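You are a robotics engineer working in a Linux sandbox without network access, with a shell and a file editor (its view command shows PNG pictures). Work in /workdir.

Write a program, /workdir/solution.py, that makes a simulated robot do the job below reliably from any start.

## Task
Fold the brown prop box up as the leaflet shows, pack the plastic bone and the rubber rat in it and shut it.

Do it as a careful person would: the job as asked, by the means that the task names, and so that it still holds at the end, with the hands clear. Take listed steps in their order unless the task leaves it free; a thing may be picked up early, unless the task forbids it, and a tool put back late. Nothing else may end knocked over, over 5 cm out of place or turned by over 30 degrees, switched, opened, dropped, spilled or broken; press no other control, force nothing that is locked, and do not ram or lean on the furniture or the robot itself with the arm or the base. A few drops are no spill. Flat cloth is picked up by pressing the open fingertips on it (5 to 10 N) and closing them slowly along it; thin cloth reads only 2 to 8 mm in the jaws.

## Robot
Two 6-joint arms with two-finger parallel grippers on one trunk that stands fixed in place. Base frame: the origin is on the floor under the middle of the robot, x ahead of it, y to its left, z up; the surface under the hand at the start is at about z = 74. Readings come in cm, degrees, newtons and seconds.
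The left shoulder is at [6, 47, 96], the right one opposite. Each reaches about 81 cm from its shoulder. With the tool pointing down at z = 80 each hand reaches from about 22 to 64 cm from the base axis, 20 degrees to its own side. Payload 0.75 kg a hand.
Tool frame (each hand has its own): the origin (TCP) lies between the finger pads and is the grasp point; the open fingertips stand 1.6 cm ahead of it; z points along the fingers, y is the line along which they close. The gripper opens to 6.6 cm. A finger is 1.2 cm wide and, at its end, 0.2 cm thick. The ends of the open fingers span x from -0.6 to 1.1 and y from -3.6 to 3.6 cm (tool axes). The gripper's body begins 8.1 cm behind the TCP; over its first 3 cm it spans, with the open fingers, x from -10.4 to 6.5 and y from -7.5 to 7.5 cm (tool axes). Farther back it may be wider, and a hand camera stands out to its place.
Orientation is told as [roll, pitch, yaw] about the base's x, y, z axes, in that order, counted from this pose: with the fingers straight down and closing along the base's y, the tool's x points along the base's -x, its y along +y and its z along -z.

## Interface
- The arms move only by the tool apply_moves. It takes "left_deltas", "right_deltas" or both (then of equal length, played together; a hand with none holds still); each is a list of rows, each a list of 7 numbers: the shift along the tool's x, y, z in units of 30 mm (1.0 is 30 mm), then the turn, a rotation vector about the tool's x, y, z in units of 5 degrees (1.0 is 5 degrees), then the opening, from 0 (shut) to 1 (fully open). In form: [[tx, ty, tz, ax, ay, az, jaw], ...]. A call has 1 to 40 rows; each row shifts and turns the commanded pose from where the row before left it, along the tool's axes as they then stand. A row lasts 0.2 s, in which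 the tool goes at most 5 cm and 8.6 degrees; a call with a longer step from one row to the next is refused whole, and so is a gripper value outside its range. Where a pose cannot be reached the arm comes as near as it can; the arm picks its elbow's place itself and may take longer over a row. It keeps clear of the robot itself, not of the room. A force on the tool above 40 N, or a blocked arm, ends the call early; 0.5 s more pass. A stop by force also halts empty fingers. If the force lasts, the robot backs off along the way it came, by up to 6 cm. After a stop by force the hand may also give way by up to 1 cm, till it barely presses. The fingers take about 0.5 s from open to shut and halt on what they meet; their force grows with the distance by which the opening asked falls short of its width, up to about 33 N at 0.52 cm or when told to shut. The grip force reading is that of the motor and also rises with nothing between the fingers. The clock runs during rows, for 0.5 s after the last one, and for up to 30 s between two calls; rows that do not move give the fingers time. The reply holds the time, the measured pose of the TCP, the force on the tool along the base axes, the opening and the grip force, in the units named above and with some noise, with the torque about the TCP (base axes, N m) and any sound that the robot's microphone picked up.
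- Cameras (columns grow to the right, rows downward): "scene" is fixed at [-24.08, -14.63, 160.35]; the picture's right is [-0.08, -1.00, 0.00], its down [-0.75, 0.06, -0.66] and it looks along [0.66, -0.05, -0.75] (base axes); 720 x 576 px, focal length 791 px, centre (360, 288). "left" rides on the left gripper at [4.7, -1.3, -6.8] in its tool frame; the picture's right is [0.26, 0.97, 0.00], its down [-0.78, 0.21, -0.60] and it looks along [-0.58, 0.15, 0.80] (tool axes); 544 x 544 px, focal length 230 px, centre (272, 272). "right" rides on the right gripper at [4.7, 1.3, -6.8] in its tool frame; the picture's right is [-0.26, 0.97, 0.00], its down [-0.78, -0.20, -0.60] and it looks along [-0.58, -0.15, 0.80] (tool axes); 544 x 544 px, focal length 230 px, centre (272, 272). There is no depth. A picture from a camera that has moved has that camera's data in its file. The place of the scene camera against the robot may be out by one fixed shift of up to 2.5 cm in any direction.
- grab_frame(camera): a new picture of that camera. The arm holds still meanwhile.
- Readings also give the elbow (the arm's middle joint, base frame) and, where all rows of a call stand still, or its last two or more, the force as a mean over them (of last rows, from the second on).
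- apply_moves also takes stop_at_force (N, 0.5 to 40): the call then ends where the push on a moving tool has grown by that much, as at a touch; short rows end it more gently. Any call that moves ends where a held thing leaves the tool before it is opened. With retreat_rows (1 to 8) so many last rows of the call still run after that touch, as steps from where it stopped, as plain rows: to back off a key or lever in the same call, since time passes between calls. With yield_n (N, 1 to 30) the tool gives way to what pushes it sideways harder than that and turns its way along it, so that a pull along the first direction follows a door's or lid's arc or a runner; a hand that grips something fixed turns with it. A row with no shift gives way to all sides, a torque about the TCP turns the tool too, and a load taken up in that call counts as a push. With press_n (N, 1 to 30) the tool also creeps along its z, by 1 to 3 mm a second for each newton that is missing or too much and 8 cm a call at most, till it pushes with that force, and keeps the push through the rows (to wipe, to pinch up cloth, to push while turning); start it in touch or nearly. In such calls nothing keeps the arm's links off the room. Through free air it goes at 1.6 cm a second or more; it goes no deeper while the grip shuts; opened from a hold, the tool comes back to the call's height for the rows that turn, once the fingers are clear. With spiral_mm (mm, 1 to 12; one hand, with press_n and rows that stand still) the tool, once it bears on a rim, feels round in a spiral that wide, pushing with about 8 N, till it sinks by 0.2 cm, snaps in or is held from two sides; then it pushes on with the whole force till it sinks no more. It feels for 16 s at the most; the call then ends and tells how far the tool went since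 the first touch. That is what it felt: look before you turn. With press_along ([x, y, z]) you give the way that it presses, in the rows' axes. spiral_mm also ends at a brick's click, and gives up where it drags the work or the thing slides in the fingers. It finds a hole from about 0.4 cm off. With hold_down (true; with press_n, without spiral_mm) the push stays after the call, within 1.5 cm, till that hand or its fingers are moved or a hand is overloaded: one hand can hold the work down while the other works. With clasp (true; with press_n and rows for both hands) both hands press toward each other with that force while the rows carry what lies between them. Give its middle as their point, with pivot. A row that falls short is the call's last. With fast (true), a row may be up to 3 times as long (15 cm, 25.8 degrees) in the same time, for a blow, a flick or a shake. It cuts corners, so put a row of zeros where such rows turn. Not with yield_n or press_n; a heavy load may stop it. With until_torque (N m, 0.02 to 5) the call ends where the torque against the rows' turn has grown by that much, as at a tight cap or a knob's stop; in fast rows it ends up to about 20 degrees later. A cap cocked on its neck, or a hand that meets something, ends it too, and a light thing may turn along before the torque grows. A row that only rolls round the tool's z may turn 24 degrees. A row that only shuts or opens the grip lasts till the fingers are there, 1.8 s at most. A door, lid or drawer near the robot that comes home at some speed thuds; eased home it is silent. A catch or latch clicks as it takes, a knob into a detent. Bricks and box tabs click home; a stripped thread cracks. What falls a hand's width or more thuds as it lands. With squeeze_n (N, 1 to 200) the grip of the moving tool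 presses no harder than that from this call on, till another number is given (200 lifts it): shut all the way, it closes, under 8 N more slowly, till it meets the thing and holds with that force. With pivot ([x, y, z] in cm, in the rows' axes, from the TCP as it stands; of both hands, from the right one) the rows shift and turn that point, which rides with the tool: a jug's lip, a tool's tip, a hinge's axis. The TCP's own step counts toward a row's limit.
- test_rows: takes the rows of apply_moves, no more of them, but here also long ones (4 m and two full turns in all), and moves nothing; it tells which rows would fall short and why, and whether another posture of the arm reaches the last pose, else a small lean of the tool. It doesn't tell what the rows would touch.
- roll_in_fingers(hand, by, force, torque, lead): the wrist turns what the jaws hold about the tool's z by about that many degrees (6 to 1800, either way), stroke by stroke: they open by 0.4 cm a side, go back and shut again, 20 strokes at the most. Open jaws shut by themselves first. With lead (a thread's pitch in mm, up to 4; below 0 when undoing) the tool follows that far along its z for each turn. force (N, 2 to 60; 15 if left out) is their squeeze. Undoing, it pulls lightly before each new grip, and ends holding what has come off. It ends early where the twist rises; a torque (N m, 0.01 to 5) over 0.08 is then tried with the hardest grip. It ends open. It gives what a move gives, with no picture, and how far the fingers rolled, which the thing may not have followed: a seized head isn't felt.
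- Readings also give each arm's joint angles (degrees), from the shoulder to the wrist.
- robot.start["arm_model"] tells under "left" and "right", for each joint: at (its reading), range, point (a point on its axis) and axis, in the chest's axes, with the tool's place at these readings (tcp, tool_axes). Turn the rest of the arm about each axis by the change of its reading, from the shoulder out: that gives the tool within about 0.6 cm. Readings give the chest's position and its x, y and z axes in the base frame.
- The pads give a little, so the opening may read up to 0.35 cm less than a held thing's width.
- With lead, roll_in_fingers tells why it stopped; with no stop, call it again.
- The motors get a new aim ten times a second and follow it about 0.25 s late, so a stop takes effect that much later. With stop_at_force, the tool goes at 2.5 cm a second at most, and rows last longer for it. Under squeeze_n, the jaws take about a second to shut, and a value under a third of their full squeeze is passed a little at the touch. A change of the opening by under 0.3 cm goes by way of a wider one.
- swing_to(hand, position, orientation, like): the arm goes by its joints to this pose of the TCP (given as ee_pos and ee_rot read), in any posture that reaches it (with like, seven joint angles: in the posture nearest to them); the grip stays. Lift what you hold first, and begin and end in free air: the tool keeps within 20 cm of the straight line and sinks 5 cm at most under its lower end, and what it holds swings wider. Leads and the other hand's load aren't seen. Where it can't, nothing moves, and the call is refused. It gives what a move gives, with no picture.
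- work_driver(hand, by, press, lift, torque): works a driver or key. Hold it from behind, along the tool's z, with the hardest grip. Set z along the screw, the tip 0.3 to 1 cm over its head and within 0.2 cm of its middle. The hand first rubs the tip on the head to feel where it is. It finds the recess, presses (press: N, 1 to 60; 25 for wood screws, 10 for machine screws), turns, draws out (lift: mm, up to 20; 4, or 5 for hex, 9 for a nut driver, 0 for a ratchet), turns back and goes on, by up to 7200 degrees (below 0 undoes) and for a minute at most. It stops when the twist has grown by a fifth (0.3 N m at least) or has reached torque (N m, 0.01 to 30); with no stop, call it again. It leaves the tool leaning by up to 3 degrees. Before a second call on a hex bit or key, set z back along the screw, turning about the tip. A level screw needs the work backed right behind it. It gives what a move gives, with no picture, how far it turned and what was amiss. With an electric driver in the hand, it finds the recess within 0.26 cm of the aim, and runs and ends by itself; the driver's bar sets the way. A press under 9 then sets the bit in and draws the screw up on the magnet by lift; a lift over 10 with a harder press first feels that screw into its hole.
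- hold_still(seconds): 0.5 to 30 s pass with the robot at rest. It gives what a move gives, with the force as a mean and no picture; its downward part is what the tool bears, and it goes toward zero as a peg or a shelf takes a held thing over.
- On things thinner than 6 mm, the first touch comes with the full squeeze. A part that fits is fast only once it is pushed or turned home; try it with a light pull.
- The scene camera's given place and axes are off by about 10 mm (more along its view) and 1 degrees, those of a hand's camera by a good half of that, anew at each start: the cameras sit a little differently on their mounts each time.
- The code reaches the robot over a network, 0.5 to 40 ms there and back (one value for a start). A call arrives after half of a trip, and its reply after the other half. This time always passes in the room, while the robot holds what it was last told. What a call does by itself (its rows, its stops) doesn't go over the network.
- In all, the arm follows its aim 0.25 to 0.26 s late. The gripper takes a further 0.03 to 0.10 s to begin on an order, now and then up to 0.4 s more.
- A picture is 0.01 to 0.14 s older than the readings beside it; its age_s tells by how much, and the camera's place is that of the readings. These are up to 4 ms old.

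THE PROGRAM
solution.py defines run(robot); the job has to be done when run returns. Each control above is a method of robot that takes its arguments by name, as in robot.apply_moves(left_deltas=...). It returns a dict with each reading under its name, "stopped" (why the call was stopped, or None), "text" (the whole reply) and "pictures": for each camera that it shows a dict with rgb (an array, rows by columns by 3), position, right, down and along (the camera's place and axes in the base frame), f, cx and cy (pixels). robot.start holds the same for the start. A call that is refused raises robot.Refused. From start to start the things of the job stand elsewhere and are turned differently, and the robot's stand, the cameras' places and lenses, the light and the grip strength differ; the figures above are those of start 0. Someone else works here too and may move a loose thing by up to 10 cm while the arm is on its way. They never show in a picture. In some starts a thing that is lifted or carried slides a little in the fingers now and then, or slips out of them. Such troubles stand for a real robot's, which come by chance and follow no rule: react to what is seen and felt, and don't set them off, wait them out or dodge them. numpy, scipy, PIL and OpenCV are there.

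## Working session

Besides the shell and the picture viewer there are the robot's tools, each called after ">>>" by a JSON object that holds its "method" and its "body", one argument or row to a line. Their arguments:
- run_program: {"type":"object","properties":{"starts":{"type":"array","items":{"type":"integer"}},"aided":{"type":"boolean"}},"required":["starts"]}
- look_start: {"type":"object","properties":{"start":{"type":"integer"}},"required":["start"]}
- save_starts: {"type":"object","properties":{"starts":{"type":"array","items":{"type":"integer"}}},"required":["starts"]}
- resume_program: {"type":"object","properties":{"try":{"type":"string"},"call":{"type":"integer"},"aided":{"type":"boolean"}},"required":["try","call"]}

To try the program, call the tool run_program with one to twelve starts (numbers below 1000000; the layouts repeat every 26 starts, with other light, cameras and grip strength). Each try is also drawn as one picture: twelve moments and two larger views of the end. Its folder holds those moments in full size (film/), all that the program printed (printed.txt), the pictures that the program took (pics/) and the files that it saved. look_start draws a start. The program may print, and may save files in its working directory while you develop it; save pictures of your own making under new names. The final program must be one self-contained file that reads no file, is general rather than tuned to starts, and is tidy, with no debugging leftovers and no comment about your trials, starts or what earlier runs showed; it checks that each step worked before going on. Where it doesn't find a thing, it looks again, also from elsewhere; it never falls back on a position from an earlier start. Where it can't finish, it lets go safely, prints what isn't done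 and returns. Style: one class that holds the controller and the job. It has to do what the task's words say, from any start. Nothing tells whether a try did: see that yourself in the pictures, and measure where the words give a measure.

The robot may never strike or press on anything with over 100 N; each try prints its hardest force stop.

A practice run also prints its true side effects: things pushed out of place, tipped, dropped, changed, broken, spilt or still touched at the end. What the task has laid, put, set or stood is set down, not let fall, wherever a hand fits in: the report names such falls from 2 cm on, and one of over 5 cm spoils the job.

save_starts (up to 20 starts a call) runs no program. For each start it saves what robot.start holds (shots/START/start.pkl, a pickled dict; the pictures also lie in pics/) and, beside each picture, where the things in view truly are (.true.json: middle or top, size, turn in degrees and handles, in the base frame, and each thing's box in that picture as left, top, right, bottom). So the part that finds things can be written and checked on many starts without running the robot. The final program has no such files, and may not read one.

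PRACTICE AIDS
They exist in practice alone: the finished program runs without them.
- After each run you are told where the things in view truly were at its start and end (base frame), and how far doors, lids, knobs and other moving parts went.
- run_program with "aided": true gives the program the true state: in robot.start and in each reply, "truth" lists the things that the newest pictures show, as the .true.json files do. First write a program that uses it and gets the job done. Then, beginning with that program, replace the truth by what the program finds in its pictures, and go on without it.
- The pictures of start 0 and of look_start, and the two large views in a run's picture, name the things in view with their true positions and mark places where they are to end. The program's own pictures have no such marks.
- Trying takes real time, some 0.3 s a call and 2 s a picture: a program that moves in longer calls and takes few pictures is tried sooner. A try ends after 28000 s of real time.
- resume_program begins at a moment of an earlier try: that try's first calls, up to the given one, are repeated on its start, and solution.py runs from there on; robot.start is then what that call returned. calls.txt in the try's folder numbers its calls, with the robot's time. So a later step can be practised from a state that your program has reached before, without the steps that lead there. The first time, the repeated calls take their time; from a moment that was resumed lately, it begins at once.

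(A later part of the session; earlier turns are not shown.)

```bash
cd /workdir; cat fin/h_fold.py
```

```text
    # ------------------------------------------------------------ folding with one hand

    def seat(self, flap, inside, angle, width, roll, press):
        """Set the inner fingertip on the card and the outer one beside the panel's edge."""
        origin, frame = self.frame()
        beyond = .3 * unit((origin + frame @ flap.hinge - SHOULDER['right']) * [1, 1, 0]) @ frame
        self.approach('right', *(flap.way(inside, z, roll, width).shifted(beyond) for z in (7, flap.length * sin(angle) + 1.5, 1.2)))
        self.move('right', flap.way(inside, .2, roll, width, press=3, rows=3), flap.way(inside, .2, roll, width, press=press, rows=4))

    def stroke(self, flap, angle, pinch, top=42, on_to=0, hold=4):
        """Pinch the panel's edge and roll the hand, so that friction lifts it.  Gives the angle reached, or None if it slips."""
        *squeezes, dip, toe, straighter = pinch if angle < 14 else (9, 9, *pinch[2:])
        flap = replace(flap, slant=flap.slant - straighter).toed(toe)
        inside = max(-2.4, flap.length * cos(angle) + .85 + .25 * (angle > 12) - OPEN)
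        level = (dip - np.degrees(.22 / flap.span(inside, 0, angle))) * (angle < 20)
        width, way = flap.span(inside, level, angle), partial(flap.way, inside, .2)
        self.seat(flap, inside, angle, min(OPEN, width + 1), level, PINCHING[0][2])
        biting = [way(level + roll, width, width - bite, press, inward=inward) for roll, bite, press, inward in PINCHING]
        self.move('right', way(level, width, width, PINCHING[0][2], 3), *biting, squeeze_n=8)
        place = inside + (angle < 28) * max(0, width - self.width('right') - .15)       # the card may have slid under the inner finger
        roll, peak, ways, eased = level + PINCHING[-1][0], angle, [], 19
        caught = angle > 28 or self.reply['right_grip_force'] > 3

        def against(a, roll, bite, press):
            return way(roll, flap.gap(place, roll, a), flap.gap(place, roll, a) - bite, press)

        if caught:
            for roll in np.linspace(roll + 3, top, int(top / 4)):
                peak = roll + np.degrees(np.arcsin(min(.95, sin(angle) - place * sin(roll) / flap.length)))
                width = flap.span(place, roll, peak)
                ways.append(way(roll, width, width - 1.5, np.interp(roll, [20, 42], [26, 22]), inward=3))
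            split = 2 * (squeezes[0] != squeezes[1])
            for part, squeeze in zip((ways[:split], ways[split:]), squeezes):
                if part:
                    self.move('right', *part, squeeze_n=squeeze)
            caught = self.reply['right_grip_force'] > 3 or peak > top + 35
        if caught:
            if on_to > peak > top + 40:
                self.move('right', *(against(a, top, .3, eased) for a in np.linspace(peak, on_to, 8)), squeeze_n=22, learn=False)
                peak = on_to
            self.wait(hold)
        rest = max(angle, .55 * (peak - 25))
        wide, half = min(OPEN, flap.gap(place, 0, rest) + 1.2), roll / 2 * (peak <= 90)
        if peak > 90:
            back = [against(a, np.interp(a, [rest, 90, peak], [0, 5, top]), -.3, eased) for a in np.linspace(peak, rest, 12)[1:]]
        else:
            back = [way(roll - 1, width, press=15), way(roll - 2, wide, press=14, rows=4), way(half, wide, press=10)]
        self.move('right', *back, way(half, wide, press=10, rows=2), flap.way(inside, 1.2, half, wide, rows=3),
                  flap.way(inside, 7, 0, wide), learn=False)
        return peak if caught else None

    def overbend(self, flap, angle, schedule, hold):
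        """Bend a half-raised panel far beyond upright and hold it there, so that it springs back to upright."""
        inside, press = max(-4.3, flap.length * cos(angle) - 5.8), schedule[0][2]
        wide = min(OPEN, flap.gap(inside, 0, angle) + 1)
        self.seat(flap, inside, angle, wide, 0, press)
        angles, rolls, presses = np.array([(angle, 0, press)] + [row for row in schedule if row[0] > angle + 4]).T

        def against(a, bite, share):
            roll = np.interp(a, angles, rolls)
            width = flap.gap(inside, roll, a)
            return flap.way(inside, .2, roll, width, width - bite, share * np.interp(a, angles, presses))

        sweep = np.linspace(angle, angles[-1], int((angles[-1] - angle) / 5) + 2)
        self.move('right', *(against(a, .2, 1) for a in sweep), squeeze_n=30, learn=False)
        self.wait(hold)
        self.move('right', *(against(a, 0, .8) for a in sweep[::-2] if a > .6 * angles[-1] - 14),
                  flap.way(inside, .2, 0, wide, press=press / 2, rows=3), learn=False)
        self.move('right', flap.way(inside, 1, 0, wide, rows=3), flap.way(inside, 7, 0, wide))
        return angles[-1]

    def sprung_back(self, name, before, peak, spread=5):
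        """A crease has been bent to `peak`, if all went well; otherwise it is as before."""
        hoped = max(before, .62 * (peak - 12))
        self.disturbed()
        self.expect(name, .35 * before + .65 * hoped, max(spread, (hoped - before) / 3))

    def crease(self, name, goal, enough, schedule):
        """Work a panel up until it stands at `goal` by itself."""
        slips = overbends = 0
        for _ in range(12):
            flap, = self.arrange(name, Flap.outlooks)
            angle = self.angle(name)
            if angle < 55:
                peak = self.stroke(flap, angle, self.pinch(name, slips), on_to=min(125, 1.67 * goal + 20))
            else:
                peak, overbends = self.overbend(flap, angle, schedule, 7 + 6 * overbends), overbends + 1
            slips += peak is None
            self.sprung_back(name, angle, peak or 30, 9)
            for ear in (other for other in NAMES if PANELS[other][0] == name and angle >= 55):
                self.expect(ear, self.angle(ear) - 2, 4.5)
            if self.angle(name) < 28:
                self.locate('right', flap.side_looks())
                self.fresh = None
            self.locate('right', flap.outlooks())
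            if self.angle(name) >= goal or slips == len(PINCHES) or overbends == 2:
                break
        if self.angle(name) < enough:
            raise Stuck(f'the {name} does not stay up')

    def turn_ear(self, name):
        """Sweep an ear in, past its place, until it stays across the end of the tray."""
        for attempt in range(5):
            second = bool(self.angle(name) > 24)
            ear = self.arrange(name, lambda *ears: ears[second].outlooks())[second]
            ear = replace(ear, wall=self.angle(PANELS[name][0]))
            angle, peak = self.angle(name), ear.sweep[-1][1] + 5 * max(0, attempt - 1) * second
            start = angle if second else angle - 14
            self.approach('right', *(ear.astride(start, z) for z in (8.5, 6, 1.5)), ear.way(start, 1, wider=3))
            self.move('right', ear.way(start, press=3, rows=3, wider=3), ear.way(start, press=11, rows=3, wider=3))
            self.move('right', *(ear.way(a, press=11, wider=max(0, angle - a) / 5) for a in np.linspace(start, peak, int((peak - start) / 6))),
                      squeeze_n=15, learn=False)
            self.wait(6 if second else .5)
            rest = .6 * (peak - 14) - 4
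            self.move('right', *(ear.way(a, press=6) for a in np.linspace(peak, rest, 5)), ear.way(rest, press=4.5, rows=2, wider=1),
                      ear.way(rest, 1.2, rows=3, wider=1), ear.way(rest, 8, wider=1), learn=False)
            self.sprung_back(name, angle, peak - 10)
            self.disturbed(.5, 4)
            self.locate('right', replace(ear, sweep=EAR_SWEEPS[1]).outlooks())
            if self.angle(name) > 73 - 3 * max(0, attempt - 1):
                return
        raise Stuck(f'the {name} does not stay in')

    def inner_slope(self):
        """The angle from the top of the front wall to the free edge of the inner wall."""
        inner = self.angle('inner wall')
        return self.angle('wall top') + atan2(4.58 * sin(inner), .68 + 4.58 * cos(inner))

    def lift_inner_edge(self):
        """Raise the edge of the inner wall just enough for a finger to get under it."""
        for pinch in ((9, 9, -1, 4, 0), *PINCHES):
            flap, = self.arrange('inner wall', Flap.outlooks)
            lifted = self.stroke(flap, max(0, self.inner_slope()), pinch, top=30, hold=3) is not None
            self.disturbed()
            for name in ('wall top', 'inner wall'):
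                self.expect(name, self.angle(name) + 3 * lifted, 3.5)
            self.locate('right', flap.outlooks())
            if self.inner_slope() >= (7 if lifted else 11):
                return
        if self.inner_slope() < 4:
            raise Stuck('the inner wall cannot be lifted')

    # ------------------------------------------------------------ folding with both hands

    def hold(self, hand, way, press):
        self.travel(hand, way.raised(11))
        self.touch_down(hand, replace(way, push=-press * UP))
        self.disturbed(.3, 1)

    def bend_wall_top(self):
        """With the front wall held flat, bend the inner wall up at the crease on top of the front wall."""
        for goal in (7, 12, 16):
            if self.inner_slope() < goal:
                self.lift_inner_edge()
            left, holder = self.arrange('wall top', Across.front_outlooks)
            self.hold('right', holder, 25)
            self.locate('left', left.front_outlooks())
            start = self.inner_slope()
            self.move('left', left.front((22, 7), 46, 2.5), left.front((21, 2), 46, 2.5), left.front((20, .2), 46, 2.5, push=(0, -2), rows=4))
            self.move('left', *map(left.under_inner_wall, np.r_[0, np.linspace(min(start, 42), 42, 4)]), learn=False)
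            self.move('left', *(replace(left.under_inner_wall(*TOP_BENDING[0]), rows=rows) for rows in (4, 2)), learn=False)
            for places in (TOP_BENDING[1:3], TOP_BENDING[3:]):
                self.move('left', *(left.under_inner_wall(*place) for place in places), learn=False)
            self.wait(5)
            self.move('left', left.under_inner_wall(90), left.under_inner_wall(60), left.front((20, 3), 50, 3.5),
                      left.front((20, 8), 46, 3.5), learn=False)
            self.lift_off('right')
            self.sprung_back('wall top', start, 96)
            self.expect('inner wall', 15, 4)
            self.locate('left', left.front_outlooks())
            if self.inner_slope() > 40:
                return
        raise Stuck('the top of the front wall does not bend')

    def lift_front_wall(self, left):
        """Pull the front wall up by the inner wall, far enough for the fingers to get behind it."""
        for _ in range(3):
            if self.angle('front wall') > 13:
                return
            grip = partial(left.round_inner_wall, top=self.inner_slope())
            wall = self.angle('front wall')
            self.move('left', grip(wall, width=3.2, out=8), grip(wall, width=3.2, out=4))
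            self.move('left', grip(wall, width=3.2), grip(wall, width=0, rows=5), grip(wall, width=0, rows=3), squeeze_n=25, learn=False)
            self.move('left', *(grip(a, width=0, lift=min(6, a / 3)) for a in (max(wall, 10), 20, 30, 36)))
            self.wait(3)
            self.move('left', grip(22, width=0), grip(22, width=3.2, rows=4), grip(22, width=3.2, out=5))
            self.disturbed(.3, 1)
            self.expect('front wall', 15, 7)
            self.locate('left', left.front_outlooks())
        if self.angle('front wall') < 10:
            raise Stuck('the front wall does not come up')

    def roll_in(self, left):
        """Stand the front wall up and turn the inner wall down over the ears."""
        wall = self.angle('front wall')
        if wall < 38:
            self.move('left', left.front((17.3, 8), 30), left.front((16, 3.5), 42), left.front((15, 1.2), 50))
            for angles in ((wall - 5, wall + 5, wall + 15), (max(48, wall + 20), 60), (72, 80, 86)):
                self.move('left', *map(left.under_front_wall, angles))
            self.wait(3)
            self.move('left', left.under_front_wall(65), left.under_front_wall(45, .5), left.rolling_in(0, 1.5))
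        else:
            self.move('left', left.rolling_in(0, 4), left.rolling_in(0, 1.5))
        for stage in range(len(ROLLING) - 1):
            self.move('left', *map(left.rolling_in, np.linspace(stage, stage + 1, 6)[stage > 0:]), squeeze_n=40, learn=False)
        self.move('left', left.front((8.85, .1), 6, 3.3, push=(-2, -5), rows=5), left.front((8.85, 0), 6, 3.3, push=(-2, -7), rows=3), learn=False)
        for width, jaw, press in ((2.4, 2.4, 4), (1.7, 1.6, 3), (1.1, .8, 0), (1, 0, 0)):
            self.move('left', left.front((8.85, .1), 5, width, jaw, (0, -press), 5), learn=False)
        self.move('left', left.front((9, .6), 5, 1.3, 0, rows=2), left.front((9.6, .8), 5, 2.6, rows=4), learn=False)

    def pull_home(self, left):
        """Squeeze the rolled wall at its foot and pull it down until its tabs click into the base."""
        self.move('left', left.front((9.6, .9), 1, 2.6, rows=3))
        for squeeze, pulls in ((10, (16,)), (33, (15, 28, 10, 30))):
            self.move('left', left.front((8.85, .9), 1, 1, .8, rows=5), left.front((8.85, .9), 1, 1, 0, rows=5), squeeze_n=squeeze, learn=False)
            for pull in pulls:
                if self.heard.count('click') < 2:
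                    self.move('left', left.front((8.85, .7), 1, 1, 0, (0, -pull), 5), learn=False)
        self.move('left', left.front((8.85, .9), 1, 1, 0, rows=3), left.front((9.6, 1), 2, 2.6, rows=4), left.front((9.6, 7.5), 6, 2.6))

    def press_rim(self):
        """Press the top of the rolled wall flat."""
        way, = self.arrange('wall rim', lambda way: [way.raised(8)])
        self.move('right', way.raised(5), way.raised(1))
        for press in (5, 15, 25):
            self.move('right', replace(way, push=-press * UP, rows=4), learn=False)
        self.lift_off('right', 8)
        self.disturbed(.5, 1.5)
        self.locate('right', [way.raised(8)])

    def roll_front_wall(self):
        for _ in range(3):
            left, holder = self.arrange('front wall', Across.front_outlooks)
            self.hold('right', holder, 25)
            self.locate('left', left.front_outlooks())
            if self.angle('front wall') < 78:
                self.lift_front_wall(left)
                self.roll_in(left)
            else:
                self.move('left', left.front((9.6, 8), 3, 2.8), left.front((9.6, 4), 2, 2.8))
            self.pull_home(left)
            self.lift_off('right')
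            self.disturbed(.6, 1.5)
            locked = 'click' in self.heard
            for name, angle, spread in (('front wall', 89, 12), ('wall top', 82, 6), ('inner wall', 97, 12), ('left side', 90, 3),
                                        ('right side', 90, 3), ('left front ear', 90, 4), ('right front ear', 90, 4)):
                self.expect(name, angle, 1.5 if locked else spread)
            self.locate('left', left.front_outlooks())
            if self.angle('front wall') > 78:
                self.press_rim()
                if 'click' in self.heard:
                    self.expect('wall top', 92, 2)
                    self.expect('inner wall', 88, 2)
                    self.locked = True
                    return
        raise Stuck('the tabs of the front wall do not lock')

    def raise_back_wall(self):
        """With the base held down, swing the lid up by its flap, which creases the back wall."""
        for _ in range(3):
            right, holder = self.arrange('back wall', lambda right, _: right.flap_outlooks(self.angle('back wall'), self.angle('lid flap')))
            if 'left' not in self.studied:
                self.study('left', 5)
            self.hold('left', holder, 20)
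            start = self.angle('back wall') + self.angle('lid')
            self.locate('right', right.flap_outlooks(start, self.angle('lid flap')))
            grip = partial(right.round_lid_flap, flap=self.angle('lid flap'))
            self.move('right', grip(start, width=3.5, out=7), grip(start, width=3.5, out=3))
            self.move('right', grip(start, width=3.5), grip(start, width=0, rows=5), grip(start, width=0), squeeze_n=15, learn=False)
            for rises in ((8, 16), (24, 35), (50, 65), (80,)):
                self.move('right', *(grip(max(rise, start), width=0, lift=1) for rise in rises))
            self.wait(3)
            self.move('right', grip(60, width=0), grip(40, width=0), grip(40, width=3.5, rows=4), grip(40, width=3.5, out=5))
            self.lift_off('left')
            self.disturbed(.6, 1.5)
            self.expect('back wall', 22, 8)
            self.expect('lid', 3, 4.5)
            self.locate('right', right.flap_outlooks(30, self.angle('lid flap')))
            if self.angle('back wall') + self.angle('lid') > 18:
                return
        raise Stuck('the back wall does not come up')

    def lid_is_shut(self):
        return self.angle('back wall') + self.angle('lid') > 168

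    def hold_front_wall(self, left):
        """Press on the front wall's outer edge; fingers that slip astride the wall would tilt the box, so they are set afresh."""
        for out in (0, .2, .4):
            self.locate('left', [replace(left.on_wall_top(11, 4), jaw=OPEN)])
            self.move('left', left.on_wall_top(8, 2.5, rows=4), left.on_wall_top(5.6, 1.2))
            self.move('left', left.on_wall_top(5.55, out - .1, rows=4))
            self.move('left', left.on_wall_top(5.2, out, 3, rows=3), left.on_wall_top(5.2, out, 20, rows=5))
            self.disturbed(.3, 1)
            if self.here('left', measured=True).p[2] > left.on_wall_top(4.7).p[2]:
                return
            self.release_front_wall(left)
        raise Stuck('the front wall cannot be held')

    def release_front_wall(self, left):
        self.move('left', replace(left.on_wall_top(5.2, rows=4), jaw=1.6), replace(left.on_wall_top(5.8, 1.5, rows=3), jaw=1.8), left.on_wall_top(11, 7))

    def press_lid(self, right):
        self.move('right', right.on_lid(5.7, 7), right.on_lid(5.6, 12), learn=False)
        self.wait(10)
        self.move('right', right.on_lid(5.9, rows=3), right.on_lid(7, rows=3), right.on_lid(14), right.over_lid())

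    def check_lid(self):
        """Look at the lid after it has had time to spring open, and keep the posture that explains the picture best."""
        self.wait(8)
        self.disturbed(1, 2.5)
        shot, before, results = self.shoot('right'), (self.state, self.doubt), []
        for posture in LID_POSTURES:
            self.state, self.doubt = (x.copy() for x in before)
            for name, belief in zip(('back wall', 'lid', 'lid flap'), posture):
                self.expect(name, *belief)
            fits = self.update(shot, slack=0)
            results.append((self.agreement(shot) + 20 * fits, fits, self.state, self.doubt))
        _, fits, self.state, self.doubt = max(results, key=lambda result: result[0])
        if not fits:
            self.find_box('right')

    def shut(self):
        """Hold the front wall, swing the lid over, tuck its flap in behind the wall and press it home."""
        for _ in range(3):
            right, left = self.arrange('lid', lambda right, _: right.lid_outlooks())
            self.hold_front_wall(left)
            self.locate('right', right.lid_outlooks())
            wall, lid = self.angle('back wall'), self.angle('lid')
            behind = right.behind_lid(wall, lid, 13, -65, push=0, off=4)
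            self.travel('right', right.between((-36, 24), -40))
            self.move('right', right.between((min(-33, behind.p[1] - 4), behind.p[2] + 2), -65), behind)
            for ways in right.closing(wall, lid, self.angle('lid flap')):
                self.move('right', *ways, squeeze_n=40, learn=False)
            self.release_front_wall(left)
            self.move('right', right.tucking(8, 8.4, (0, -5), 1.2), learn=False)
            self.press_lid(right)
            for name in ('back wall', 'lid', 'left back ear', 'right back ear'):
                self.expect(name, 90, 2)
            self.park('left')
            self.check_lid()
            if 158 < self.angle('back wall') + self.angle('lid') < 173:
                self.travel('right', right.on_lid(13))
                self.press_lid(right)
                self.check_lid()
            if self.lid_is_shut():
                return
        raise Stuck('the lid does not stay shut')
```

```bash
cd /workdir; for s in 21 51 29 4 8 18 19 36 40 13; do echo "=== start $s"; awk '/== 8 /{f=1} /== 9 /{f=0} f' runs/079_start$s/log.txt | grep -v -e sight -e carry | cut -c1-220 | tail -9; done
```

```text
=== start 21
#228   look l ok 222:0.99 (36,-26,6)e(0.3,0.3,0.6) rbe=79~2/84 iw=4~3/12
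#230   look l ok 218:1.00 (36,-26,5)e(0.4,0.3,0.4) rbe=79~2/84 iw=4~3/12
#232   look l ok 214:0.99 (36,-26,5)e(0.4,0.2,0.4) iw=4~3/12
#234   look l ok 219:0.96 (36,-26,5)e(0.4,0.2,0.4) iw=4~3/12
#236   look l ok 120:1.00 (36,-26,5)e(0.4,0.2,0.3) iw=5~3/12
#238   look l ok 137:1.00 (36,-26,5)e(0.4,0.2,0.4) iw=5~3/12
#240   look l ok 215:0.98 (36,-26,5)e(0.4,0.2,0.4) iw=5~3/12
#245   look l ok 187:0.98 (36,-26,5)e(0.4,0.1,0.3) iw=5~3/12
#255   look l ok 152:0.94 (36,-26,5)e(0.3,0.1,0.4) wt=51~4/12 iw=17~4/62
=== start 51
#247   look l ok 192:0.99 (44,-27,11)e(0.6,0.5,0.2) iw=7~3/13
#249   look l ok 178:0.99 (44,-27,11)e(0.6,0.5,0.3) iw=7~3/13
#251   look l ok 235:0.99 (44,-27,11)e(0.5,0.6,0.5) iw=7~3/13
#253   look l ok 179:0.99 (44,-27,11)e(0.5,0.6,0.5) iw=7~3/13
#255   look l ok 140:0.97 (44,-27,12)e(0.5,0.6,0.5) iw=8~3/13
#257   look l ok 128:1.00 (44,-27,12)e(0.5,0.6,0.5) iw=8~3/13
#259   look l ok 205:0.98 (44,-27,12)e(0.5,0.6,0.6) iw=8~3/13
#264   look l ok 183:0.98 (44,-27,11)e(0.6,0.6,0.5) iw=8~3/13
#274   look l ok 170:0.94 (44,-27,11)e(0.5,0.6,0.4) wt=53~3/10 iw=15~4/64
=== start 29
#312   look l ok 181:0.98 (42,-25,20)e(-0.7,-0.2,-0.8) iw=7~3/16
#314   look l ok 100:0.96 (42,-25,20)e(-0.7,-0.2,-0.8) iw=7~3/16
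#316   look l ok 147:0.91 (42,-25,20)e(-0.7,-0.2,-0.8) iw=7~3/16
#328  drag (42,-25,20) -> (38,-8,6)
#331   look r ok 154:0.95 (42,-25,20)e(-0.7,0.0,-0.6) iw=7~3/16
#338   look r ok 168:0.97 (38,-9,11)e(-0.6,-0.1,-0.1) wt=6~3/0 iw=8~3/16
#341   look l ok 206:0.98 (38,-9,11)e(-0.6,0.0,-0.1) iw=8~3/16
#346   look l ok 184:0.99 (38,-9,11)e(-0.5,0.0,-0.3) iw=8~3/16
#356   look l ok 166:0.98 (38,-9,11)e(-0.5,0.0,-0.3) wt=50~4/5 iw=17~4/67
=== start 4
#276   look l ok 197:1.00 (46,-23,15)e(-0.1,-0.7,-0.2) rfe=81~1/88 rbe=81~2/87
#278   look l ok 217:0.98 (46,-23,15)e(-0.1,-0.7,-0.2) rfe=81~1/88 rbe=81~2/87
#280   look l ok 199:0.99 (46,-23,15)e(-0.1,-0.7,-0.2) rfe=81~1/88 rbe=81~2/87
#282   look l ok 160:0.99 (46,-23,15)e(-0.1,-0.7,-0.2) rfe=81~1/88 rbe=81~2/87
#284   look l ok 136:0.99 (46,-24,15)e(-0.1,-0.7,-0.2) rfe=81~1/88 rbe=81~2/87
#286   look l ok 209:0.99 (46,-24,15)e(-0.1,-0.8,-0.3) rfe=81~1/88 rbe=82~2/87
#300   look l ok 248:0.97 (46,-24,15)e(-0.1,-0.8,-0.3) rfe=81~2/88 rbe=82~2/87
#305   look l ok 191:0.96 (46,-24,15)e(-0.1,-0.8,-0.4) rfe=81~2/88
#315   look l ok 178:0.97 (46,-24,15)e(-0.2,-0.9,-0.4) rfe=81~2/88 wt=57~4/64 iw=16~4/10
=== start 8
#312  drag (36,-11,20) -> (36,-10,12)
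#319   look r ok 140:0.96 (36,-11,19)e(0.0,0.3,-0.3) 
#319  drag (36,-11,19) -> (36,-10,12)
#326   look r ok 144:0.97 (36,-11,18)e(0.0,0.2,-0.7) 
#329   look l ok 207:0.98 (36,-11,18)e(0.1,0.1,-0.8) 
#334   look l ok 170:0.98 (36,-11,18)e(0.1,0.1,0.0) 
#336   ! stopped in row 3 (left): F at 40 N  (-2.8,18.4,1.3)
#338   ! stopped in row 4 (left): F at 40 N  (-2.8,17.8,1.3)
#348   look l ok 153:0.97 (37,-11,18)e(0.1,0.1,0.0) wt=57~4/61 iw=16~4/13
=== start 18
#251   look l ok 274:1.00 (42,-21,12)e(1.4,0.4,0.8) 
#253   look l ok 231:0.99 (42,-21,12)e(1.4,0.4,0.9) 
#255   look l ok 185:0.99 (42,-21,12)e(1.4,0.4,1.0) 
#257   look l ok 163:1.00 (42,-21,12)e(1.4,0.4,0.9) 
#259   look l ok 104:0.98 (42,-21,12)e(1.3,0.4,1.0) 
#261   look l ok 193:0.99 (42,-21,12)e(1.3,0.4,1.0) 
#263   look l ok 210:0.98 (42,-21,12)e(1.3,0.4,1.0) 
#268   look l ok 187:0.99 (42,-21,12)e(1.3,0.4,0.9) 
#278   look l ok 153:0.97 (42,-21,12)e(1.2,0.4,1.1) wt=58~4/65 iw=16~4/9
=== start 19
#281   look l ok 198:0.99 (32,-24,0)e(0.2,-0.1,-0.6) 
#283   look l ok 144:0.98 (32,-24,0)e(0.2,0.0,-0.6) 
#285   look l ok 133:0.99 (32,-24,0)e(0.2,-0.1,-0.6) 
#287   look l ok 91:0.99 (32,-24,0)e(0.2,0.0,-0.6) 
#289   look l ok 106:0.99 (32,-24,0)e(0.3,-0.1,-0.7) 
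#291   look l ok 96:1.00 (32,-24,0)e(0.3,-0.1,-0.7) 
#293   look l ok 210:0.99 (32,-24,0)e(0.2,-0.1,-0.5) 
#298   look l ok 185:0.99 (32,-24,0)e(0.3,-0.1,-0.6) 
#308   look l ok 151:0.93 (32,-24,1)e(0.2,-0.1,-0.5) wt=58~4/60 iw=16~4/14
=== start 36
#241   look l ok 179:0.98 (43,-24,12)e(0.6,-0.1,-0.5) 
#243   look l ok 279:1.00 (43,-24,13)e(0.6,-0.1,-0.4) 
#245   look l ok 175:0.99 (43,-24,13)e(0.6,-0.1,-0.4) 
#247   look l ok 114:1.00 (43,-24,13)e(0.6,-0.1,-0.4) 
#249   look l ok 151:0.95 (43,-24,13)e(0.6,-0.1,-0.4) 
#251   look l ok 162:0.98 (43,-24,13)e(0.7,-0.1,-0.3) 
#253   look l ok 211:0.98 (43,-24,13)e(0.7,-0.1,-0.4) 
#258   look l ok 183:0.97 (43,-24,12)e(0.6,-0.2,-0.6) 
#268   look l ok 141:0.95 (43,-24,12)e(0.6,-0.2,-0.5) wt=56~4/62 iw=16~4/11
=== start 40
#305   look l ok 209:0.99 (43,-27,13)e(0.6,0.2,0.4) 
#307   look l ok 248:0.99 (43,-27,13)e(0.6,0.1,0.2) 
#309   look l ok 216:1.00 (43,-27,13)e(0.7,-0.1,0.0) 
#311   look l ok 180:1.00 (43,-27,13)e(0.8,-0.1,0.0) 
#313   look l ok 192:0.96 (43,-27,13)e(0.8,-0.1,-0.1) 
#315   look l ok 147:1.00 (43,-27,13)e(0.8,-0.1,-0.1) 
#317   look l ok 204:0.99 (43,-27,13)e(0.8,-0.1,-0.1) 
#322   look l ok 181:0.99 (43,-27,13)e(0.7,-0.2,-0.2) 
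#332   look l ok 141:0.92 (43,-27,13)e(0.6,-0.2,-0.1) wt=58~4/62 iw=16~4/12
=== start 13
#244   look l ok 193:0.98 (37,-25,-4)e(0.4,0.5,0.6) 
#246   look l ok 168:0.99 (37,-25,-4)e(0.4,0.5,0.6) 
#248   look l ok 288:0.99 (37,-25,-4)e(0.4,0.4,0.6) 
#250   look l ok 212:0.97 (37,-25,-4)e(0.5,0.4,0.6) 
#252   look l ok 122:0.98 (37,-25,-4)e(0.4,0.3,0.6) 
#254   look l ok 133:0.99 (37,-25,-4)e(0.5,0.3,0.6) 
#256   look l ok 216:0.96 (37,-25,-4)e(0.4,0.3,0.6) 
#261   look l ok 193:0.97 (37,-25,-4)e(0.4,0.4,0.5) 
#271   look l ok 153:0.92 (37,-25,-4)e(0.2,0.3,0.6) wt=56~4/62 iw=16~4/10
```

```bash
cd /workdir; cat fin/e_steps.py
```

```text
# ---------------------------------------------------------------- how each fold is made

@dataclass
class Flap:
    """Folding with one hand: a fingertip holds the card down inside the crease while the other works the panel."""
    hinge: np.ndarray
    out: np.ndarray
    length: float
    along: np.ndarray
    slant: float
    corner: int

    def way(self, inside, z, roll, width, jaw=None, press=0, rows=1, inward=0):
        """The inner fingertip at (inside, z) from the crease, the outer one `width` from it and `roll` higher."""
        closing = self.out * cos(roll) + UP * sin(roll)
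        fingers = (self.out * sin(roll) - UP * cos(roll)) * cos(self.slant) + self.along * sin(self.slant)
        tool = aim(fingers, -self.corner * np.sign(cross(closing, fingers) @ self.along) * closing)
        return Way(self.hinge + self.out * inside + UP * z + closing * width / 2, tool,
                   np.clip(width if jaw is None else jaw, 0, OPEN), -press * UP - inward * self.out, rows, (1.1 if self.corner > 0 else -.6, 0, 1.7))

    def toed(self, angle):
        """Turned so that the outer fingertip meets the panel's edge with its low corner first."""
        return replace(self, out=self.out * cos(angle) - self.along * sin(angle), along=self.along * cos(angle) + self.out * sin(angle))

    def span(self, inside, roll, angle):
        """The opening at which the outer finger meets the panel's free edge."""
        return (self.length * polar(angle) - [inside, HALF_CARD]) @ polar(roll)

    def gap(self, inside, roll, angle):
        """The opening at which the outer finger meets the panel anywhere."""
        face = np.linspace(0, self.length)[:, None] * polar(angle) + HALF_CARD * polar(angle - 90) - [inside, .1]
        height = face @ polar(roll + 90)
        return np.clip((face @ polar(roll) - .06 * height)[height > min(0, height.max() - .01)].max(), .3, OPEN)

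    def outlooks(self):
        return [self.way(inside, 9, 0, OPEN) for inside in (-1.5, 2)]

    def side_looks(self):
        """Poses from which even a slight rise of the panel shows."""
        return [self.way(inside, 8, roll, OPEN).shifted(aside * self.along) for inside in (3, 6, 9) for roll in (0, -15) for aside in (0, -5, 5)]


# The two sweeps of an ear: the inner fingertip's distance and bearing from the corner, by how much the
# jaws lead the ear at some of its angles, the slants that serve, and the ear's first and last angle
EAR_SWEEPS = ((4.8, 170, ((0, 70), (25, 8)), (0, 10, -10, 20), (-14, 74)),
              (4.6, 242, ((33, 60, 100, 145), (22, 32, 25, 5)), (20, 10, 27), (33, 150)))
EAR_CARD = {name: np.vstack([surface_samples(name, .2) + z * UP for z in (-HALF_CARD, HALF_CARD)]) for name in NAMES if 'ear' in name}


@dataclass
class Ear:
    """Turning an ear in: one fingertip holds the base down and the other sweeps round it."""
    name: str
    sweep: tuple
    slant: float
    flip: int
    wall: float = 85

    def way(self, angle, z=.2, press=0, rows=1, wider=0):
        distance, bearing, lead = self.sweep[:3]
        mirror = vec(1 if 'left' in self.name else -1, 1 if 'front' in self.name else -1, 1)
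        anchor = mirror * vec(*(distance * polar(bearing) + [8.15, 8.33]), 0)
        card, width = panel_point(self.name, EAR_CARD[self.name], {self.name: angle, PANELS[self.name][0]: self.wall}), 5
        for _ in range(2):
            roll = max(4.5, np.degrees(.25 / max(width, 2)))
            closing, side, up = (about(2, angle + np.interp(angle, *lead)) @ about(1, -roll) @ about(0, -self.slant)).T * mirror
            foot = anchor + .6 * abs(side[2]) * UP
            sideways, outward, height = np.array([side, closing, up]) @ (card - foot - .3 * UP).T
            width = (outward - .07 * height - 4 * np.max([0 * height, -height, abs(sideways) - .6 - .39 * height], 0)).max()
        width = np.clip(width + wider, 0, OPEN)
        return Way(foot + z * UP + closing * width / 2, aim(-up, self.flip * closing), width, -press * UP, rows)

    def astride(self, angle, z):
        """Above the start of a sweep, moved out so that the outer finger is well clear of the ear."""
        way = self.way(angle, z, wider=OPEN)
        return way.shifted(self.flip * way.R[:, 1] * np.clip(self.way(angle).jaw + 1.3 - OPEN, 0, None))

    def outlooks(self):
        return [self.way(angle, 9.5, wider=OPEN) for angle in (self.sweep[-1][0], 70)]


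@dataclass
class Across:
    """Poses for work across the box, given by y and z; the hand rolls about the box's x axis."""
    x: float = 0
    flip: int = -1
    slant: float = 0

    def between(self, point, roll, width=0, jaw=None, push=(0, 0), rows=1):
        """By the point between the fingertips."""
        up = vec(-sin(self.slant), *(cos(self.slant) * polar(90 - roll)))
        return Way(vec(self.x, *point), aim(-up, self.flip * vec(0, *polar(180 - roll))),
                   np.clip(width if jaw is None else jaw, 0, OPEN), vec(0, *push), rows)

    def front(self, point, roll, width=0, *more, **named):
        """By the fingertip on the front wall's side."""
        return self.between(point + width / 2 * polar(180 - roll), roll, width, *more, **named)

    # The front wall, in three pieces: the wall itself, its narrow top, and the inner wall

    def front_outlooks(self, *_):
        return [self.between((y, z), roll, OPEN) for y, z, roll in ((20.5, 11, 35), (18, 12, 35), (17, 12.5, 45))]

    def under_inner_wall(self, angle, radius=3.9):
        roll, hinge = np.interp(angle, [45, 95], [46, 56]), vec(13.56, HALF_CARD) + HALF_CARD * polar(angle - 90)
        point = hinge + (5.2 * polar(angle) - (5.2 - radius) * polar(90 - roll) if angle < 90 - roll else radius * polar(angle))
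        point += max(0, .2 - point[1]) / cos(roll) * polar(90 - roll)
        push = 12 / radius * min(1, angle / 15) * polar(angle + 90) - [0, 2 * (angle < 12)]
        return self.front(point, roll, np.interp(angle, [45, 80], [2.5, 3.5]), push=push, rows=2)

    def round_inner_wall(self, wall, top, width, out=0, lift=0, rows=2):
        roll = max(-5, 85 - top - wall)
        point = vec(8.67, HALF_CARD) + 5.1 * polar(wall) + (2.8 + out) * polar(90 - roll)
        return self.between(point, roll, width, push=lift * polar(wall + 90), rows=rows)

    def under_front_wall(self, wall, off=0):
        point = vec(8.67, HALF_CARD) + (.3 + off) * polar(wall - 90) + 4 * polar(wall)
        return self.front(np.maximum(point, .4), 50, push=3 * (off == 0) * polar(wall + 90), rows=2)

    def rolling_in(self, stage, off=0):
        """One finger behind the front wall, the other turning the inner wall down into the tray."""
        wall, top, inner, depth, roll, *push = (np.interp(stage, range(len(ROLLING)), column) for column in ROLLING.T)
        total, width = wall + top + inner, 4.3
        point = panel_point('inner wall', (0, 14.24 + depth, -HALF_CARD), {'front wall': wall, 'wall top': top, 'inner wall': inner})[1:]
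        point += (off + np.interp(total, [100, 150, 200], [.2, .15, 0])) * polar(total - 90)
        if stage >= 3:
            foot = vec(8.67, HALF_CARD) + HALF_CARD * polar(wall - 90) - point
            to_face = np.linalg.solve(np.array([polar(-roll), polar(wall)]).T, foot)[0]
            width = max(to_face, (foot + 4.9 * polar(wall)) @ (polar(-roll) - .07 * polar(90 - roll)), .9)
        return self.between(point + width / 2 * polar(-roll), roll, width, push=push)

    def on_wall_top(self, z, out=0, press=0, rows=1):
        """The fingertips as a notch on the front wall's outer edge; the jaws are set to give way by the press."""
        return self.between(vec(8.82 + out, z) - .55 * polar(48), 48, 1.1, 1.1 - press / 55, (0, -press), rows)

    # The back wall, the lid and its flap

    def round_lid_flap(self, rise, flap, width, out=0, lift=0, rows=2):
        """Round the flap; with `lift` the hand also pulls the lid taut, so that only the back wall's crease bends."""
        flap -= .15 * rise
        point = lid_point(.9 * rise, .1 * rise, 16.29) + (1.5 + out) * polar(180 - rise - flap)
        return self.between(point, rise + flap - 90, width, push=lift * (polar(90 - rise) + 5 * polar(180 - rise)), rows=rows)

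    def flap_outlooks(self, rise, flap):
        return [self.round_lid_flap(rise, flap, OPEN, out) for out in (10, 8)]

    def lid_outlooks(self):
        return [self.between((y, z), roll, OPEN) for y, z, roll in ((-14, 22, -30), (-20, 24, -35), (-28, 25, -40))]

    def behind_lid(self, wall, lid, along, roll, width=0, push=1.5, off=.2, rows=2):
        point = lid_point(wall, lid, along) + off * polar(270 - wall - lid) + (width / 2 + .1) * polar(-roll)
        return self.between(point, roll, width, push=push * polar(90 - wall - lid), rows=rows)

    def tucking(self, slope, y, push, below=2.3):
        """The front finger at y, `below` the flap's crease; the rear one on the lid, which stands at this slope."""
        point = vec(y, 5.05 + 16.29 * sin(slope) - below)
        roll = min(np.arange(-50, 30, .25), key=lambda r: abs((point + 6.69 * polar(180 - r) + [8.9, -5.05]) @ polar(90 + slope) - .2))
        return self.front(point, roll, OPEN, push=push, rows=3)

    def closing(self, wall, lid, flap):
        """The poses that swing the lid over, hook its flap in and lead it down, in groups."""
        along = 11 + 2.2 * cos(flap) / sin(flap)
        rising = zip(np.linspace(wall, 87, 5), lid + vec(0, 2, 5, 8, 11), np.linspace(13, 14.4, 5))
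        return [[self.behind_lid(*place, -65, push=1.5 * (i > 0)) for i, place in enumerate(rising)],
                [self.behind_lid(88, max(35, lid + 20), 13, -58)],
                [self.behind_lid(88, 47, along, -56), self.behind_lid(88, 47, along, -56, OPEN, rows=6)],
                [self.behind_lid(87, 55, along, -18, OPEN)],
                [self.tucking(32, 5.4, (-1, -1)), self.tucking(25, 6.3, (-1.5, -1))],
                [self.tucking(19, 6.9, (-2, -1)), self.tucking(15, 7.1, (-2, -1))],
                [self.tucking(12, 7.3, (-2, -2)), self.tucking(9, 7.6, (-1, -2), 2)]]

    def on_lid(self, z, press=0, rows=4):
        return self.between((5.6, z), -14, OPEN, push=(0, -press), rows=rows)

    def over_lid(self):
        return self.between((5, 20), -14, OPEN)


# the panel's angle, the hand's roll and its press
WALL_BENDING = ((85, 5, 14), (100, 25, 14), (120, 36, 16), (140, 36, 18), (153, 32, 20))
WING_BENDING = ((85, 8, 12), (100, 26, 13), (125, 36, 14), (150, 35, 15), (168, 22, 16))
# The hand's roll, the jaws' bite, and the push downward and towards the crease, as a panel's edge is pinched
PINCHING = ((0, .3, 21, 0), (.4, .6, 21, .5), (.8, .9, 21, 1), (1.2, 1.2, 22, 1.5),
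            (1.8, 1.5, 23, 1.5), (2.6, 1.7, 24, 2), (3.6, 1.8, 25, 2.5), (5, 1.8, 26, 3))
# Tried in turn where a flat panel's edge is not caught: first and later squeeze, the hand's first roll, its toe-in, and less slant
PINCHES = ((9, 14, -1, 2, 0), (12, 12, -1, 2, 0), (10, 13, -1.5, 1, 4), (15, 15, -1, 2, 8), (9, 14, -2.4, 4, 0), (12, 12, 0, 2, 5), (9, 13, -2, 0, 8))
# The inner wall's angle and the finger's distance from the crease: close in and sliding outward, it bends the top crease alone
TOP_BENDING = ((46, 2), (60, 2.2), (75, 2.5), (90, 2.8), (105, 3.15), (118, 3.5))
# Back wall, lid and flap (angle, spread) with the lid shut, ajar, upright and fallen back
LID_POSTURES = (((88, 2), (92, 5), (86, 3)), ((80, 8), (70, 12), (70, 35)), ((45, 14), (55, 14), (60, 35)), ((25, 10), (20, 12), (60, 35)))
# front wall, wall top, inner wall; the finger's place on the inner wall; the hand's roll; its push along y and z
ROLLING = np.array([(42, 52, 1, 2.6, 48, 0, 0), (52, 62, 3, 2.6, 50, -1, -1), (62, 70, 5, 2.6, 52, -2, -1.5),
                    (74, 72, 5, 2.6, 54, -4, -1), (81, 77, 5, 2.7, 48, -4, -2.5), (83, 88, 7, 2.8, 38, -3, -4),
                    (85, 93, 14, 3.1, 28, -3, -5), (89, 96, 30, 3.3, 19, -3, -6), (90, 97, 46, 4, 12, -3, -5)])


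def lid_point(wall, lid, along):
    return vec(-8.65, HALF_CARD) + 4.9 * polar(180 - wall) + along * polar(180 - wall - lid)


# ---------------------------------------------------------------- the steps, and what room each needs

class Role:
    """The ways in which one hand can do its part of a step; each option is (means, key poses, merit)."""

    def __init__(self, hand, options, reach=57):
        self.hand, self.reach = hand, reach
        self.means, groups, self.merits = zip(*options)
        self.ways = [way for group in groups for way in group]
        self.starts = np.cumsum([0] + [len(group) for group in groups[:-1]])
        self.tcps, self.tools = np.array([w.tcp for w in self.ways]), np.array([w.R for w in self.ways])


class Step:
    """The hands' roles, the folds made before, and the points of the blank that need the table under them."""

    def __init__(self, roles, folds, support=()):
        self.roles, self.support = roles, np.array([(x, y) for x in (-6.5, 6.5) for y in (-7, 7)] + list(support))
        card = box_points(fold_vector(folds))[:, :2]
        self.outline = np.array([panel_point(name, (*corner, 0), folds) for name in NAMES for corner in PANELS[name][3]])
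        low = [centre[:2] + radius * polar(a) for role in roles for way in role.ways
               for centre, radius in zip(*hand_balls(way.tcp, way.R, way.jaw)) if centre[2] - radius < 3.2 for a in range(0, 360, 60)]
        self.footprint, self.zone = cKDTree(card), cKDTree(np.vstack([card] + low))


def clearance(way, obstacles):
    """How far a hand, but for its fingertips, stays from the points in a tree."""
    centres, radii = hand_balls(way.tcp, way.R, way.jaw)
    return (obstacles.query(centres)[0] - radii).min()


def raised_card(folds):
    points = box_points(folds)
    return np.vstack([points[points[:, 2] > 1], 99 * UP])


def flap_role(hinge, out, length, slants, rolls=(-4, 12, 28, 42)):
    flaps = [Flap(vec(*hinge, 0), vec(*out, 0), length, side * vec(out[1], out[0], 0), slant, corner)
             for side in (1, -1) for slant in slants for corner in (1, -1)]
    return Role('right', [(f, [f.way(-1, .3, roll, 6) for roll in rolls] + [f.way(-4, .3, 0, 6), f.way(-2, 9, 0, 6)],
                           .15 * f.corner - .02 * f.slant) for f in flaps], 54)


def ear_role(name, sweep):
    ears = [Ear(name, sweep, slant, flip) for slant in sweep[3] for flip in (1, -1)]
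    return Role('right', [(e, e.outlooks()[:1] + [e.way(a) for a in np.linspace(*sweep[-1], 4)], -.2 * sweep[3].index(e.slant))
                          for e in ears])


def holder_role(hand, point, tilts, azimuths, others, folds):
    """Shut fingertips that hold the blank down at a point, clear of the card and of the other hand's poses."""
    card, options = cKDTree(raised_card(fold_vector(folds))), []
    for tilt, azimuth, yaw in product(tilts, azimuths, range(0, 360, 30)):
        tool = aim(lean(azimuth, tilt), vec(*polar(yaw), 0))
        way = Way(vec(*point), tool, 0, tip=(.25 - .6 * np.clip(8 * tool[2, 0], -1, 1), 0, 1.68))
        room = min(gap_between([way], others) - 1.5, clearance(way, card) - .5)
        if room > 0:
            options.append((way, [way, way.raised(10)], .3 * min(room, 2) - .01 * tilt))
    return Role(hand, sorted(options, key=lambda option: -option[2])[:30])


def grasp_role(hand):
    """Grasps of a thing that lies along the x axis."""
    options = []
    for roll, slant in product(range(-24, 25, 12), range(-50, 51, 10)):
        way = Way(vec(0, 0, .3 + 1.2 * abs(sin(roll)) + .6 * abs(sin(slant))), about(0, roll) @ about(1, slant) @ DOWN, 5.6)
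        options.append((way, [way, way.raised(9)], -.002 * roll ** 2 - .02 * abs(slant)))
    return Role(hand, options, 59.5)


def wall_pinches(folds):
    """Poses with the fingers on either side of a raised side wall."""
    ways = []
    for (name, x), y, slant, flip in product((('left side', 1), ('right side', -1)), (-2, 2), range(-30, 31, 15), (1, -1)):
        angle = folds[INDEX[name]]
        up = vec(x * cos(angle), 0, sin(angle))
        if angle > 60:
            ways.append(Way(vec(8.15 * x, y, HALF_CARD) + 2.8 * up, aim(vec(0, sin(slant), 0) - cos(slant) * up, vec(flip, 0, 0)), 4))
    return ways


def blank_presses():
    """Poses with both open fingertips on the flat blank."""
    return [Way(vec(0, y, .2), about(2, yaw) @ about(1, slant) @ DOWN, tip=(.25 + .85 * np.sign(slant), 0, 1.68))
            for y, yaw, slant in product((0, -4.5, 5, -21), range(0, 360, 30), range(-28, 29, 14))]


def tray_margin(pose):
    """How far a thing in the tray is from where the lid's wings and flap come down."""
    x, y = item_points(pose).T
    return min((4.7 - abs(x)).min(), (y + 6).min(), (3.6 - y).min())


def plan_steps():
    """All steps in their order."""
    steps, folds, left = {}, {}, Across()

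    def add(name, roles, result, support=()):
        steps[name] = Step(roles, dict(folds), support)
        folds.update(result)

    for name, x in (('right side', -1), ('left side', 1)):
        add(name, [flap_role((8.15 * x, 0), (x, 0), 4.9, (10, 16))], {name: 85}, [(13 * x, 0)])
    for name in ('left front ear', 'right front ear', 'left back ear', 'right back ear'):
        add(name, [ear_role(name, sweep) for sweep in EAR_SWEEPS], {name: 78})
    add('inner wall', [flap_role((0, 13.56), (0, 1), 5.22, (12, 17), (-4, 12, 28))], {}, [(0, 19.5)])

    lifter = Across(-3)
    lifting = [lifter.front((21, 3), 46, 2.5), lifter.front((22, 9), 46, 2.5), lifter.under_inner_wall(5),
               *(lifter.under_inner_wall(*place) for place in TOP_BENDING[::2])]
    add('wall top', [Role('left', [(lifter, lifting, 0)]),
                     holder_role('right', (0, 10.8, .2), (30, 36), (75, 90, 105), lifting, folds)], {'wall top': 52}, [(-3, 20.5)])
    rolling = [left.round_inner_wall(0, 52, 3.2, 8), left.round_inner_wall(0, 52, 3.2), left.round_inner_wall(35, 52, 0),
               left.under_front_wall(15), left.under_front_wall(88), left.front((8.8, .2), 2, 3.3)]
    rolling += [left.rolling_in(stage) for stage in (0, 3, 6, 8)]
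    add('front wall', [Role('left', [(left, rolling, 0)], 59),
                       holder_role('right', (0, -5, .2), (15, 22, 28), range(0, 181, 30), rolling, folds)],
        {'front wall': 90, 'wall top': 90, 'inner wall': 90}, [(0, 13)])
    pressing = [Way(vec(0, 7.95, 5.3), aim(lean(60, tilt), vec(flip, 0, 0)), 0) for tilt in (18, 10) for flip in (1, -1)]
    add('wall rim', [Role('right', [(way, [way, way.raised(7)], -.1 * (i // 2)) for i, way in enumerate(pressing)])], {})

    for name, x in (('left lid wing', 1), ('right lid wing', -1)):
        add(name, [flap_role((7.7 * x, -23.3), (x, 0), 3.98, (12, 18))], {name: 95}, [(12 * x, -23.3), (0, -28)])
    add('lid flap', [flap_role((0, -29.84), (0, -1), 4.05, (12, 18))], {'lid flap': 70}, [(0, -34.5)])

    hands = [Across(0, flip, slant) for flip in (1, -1) for slant in (0, 10)]
    raising = Role('right', [(a, [a.round_lid_flap(rise, 70, 0) for rise in (0, 30, 60, 80)]
                              + [a.round_lid_flap(rise, 70, 3.5, 7) for rise in (0, 40)], -.02 * a.slant) for a in hands], 59)
    add('back wall', [raising, holder_role('left', (-1, 2.2, .2), (25, 31, 37), (-85, -70, -55, -40), raising.ways[:2], folds)],
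        {'back wall': 28})
    holding = [Across(-5).on_wall_top(5.2), Across(-5).on_wall_top(11, 4)]
    hands = [Across(2.5, -1, slant) for slant in (10, 5)]
    shutting = [(a, [a.between((-35, 20), -45), a.behind_lid(28, 0, 14, -65, off=4), a.on_lid(5.6)]
                 + [group[-1] for group in a.closing(28, 0, 70)], .03 * a.slant) for a in hands]
    add('lid', [Role('right', shutting, 59), Role('left', [(Across(-5), holding, 0)])], {})
    return steps
```

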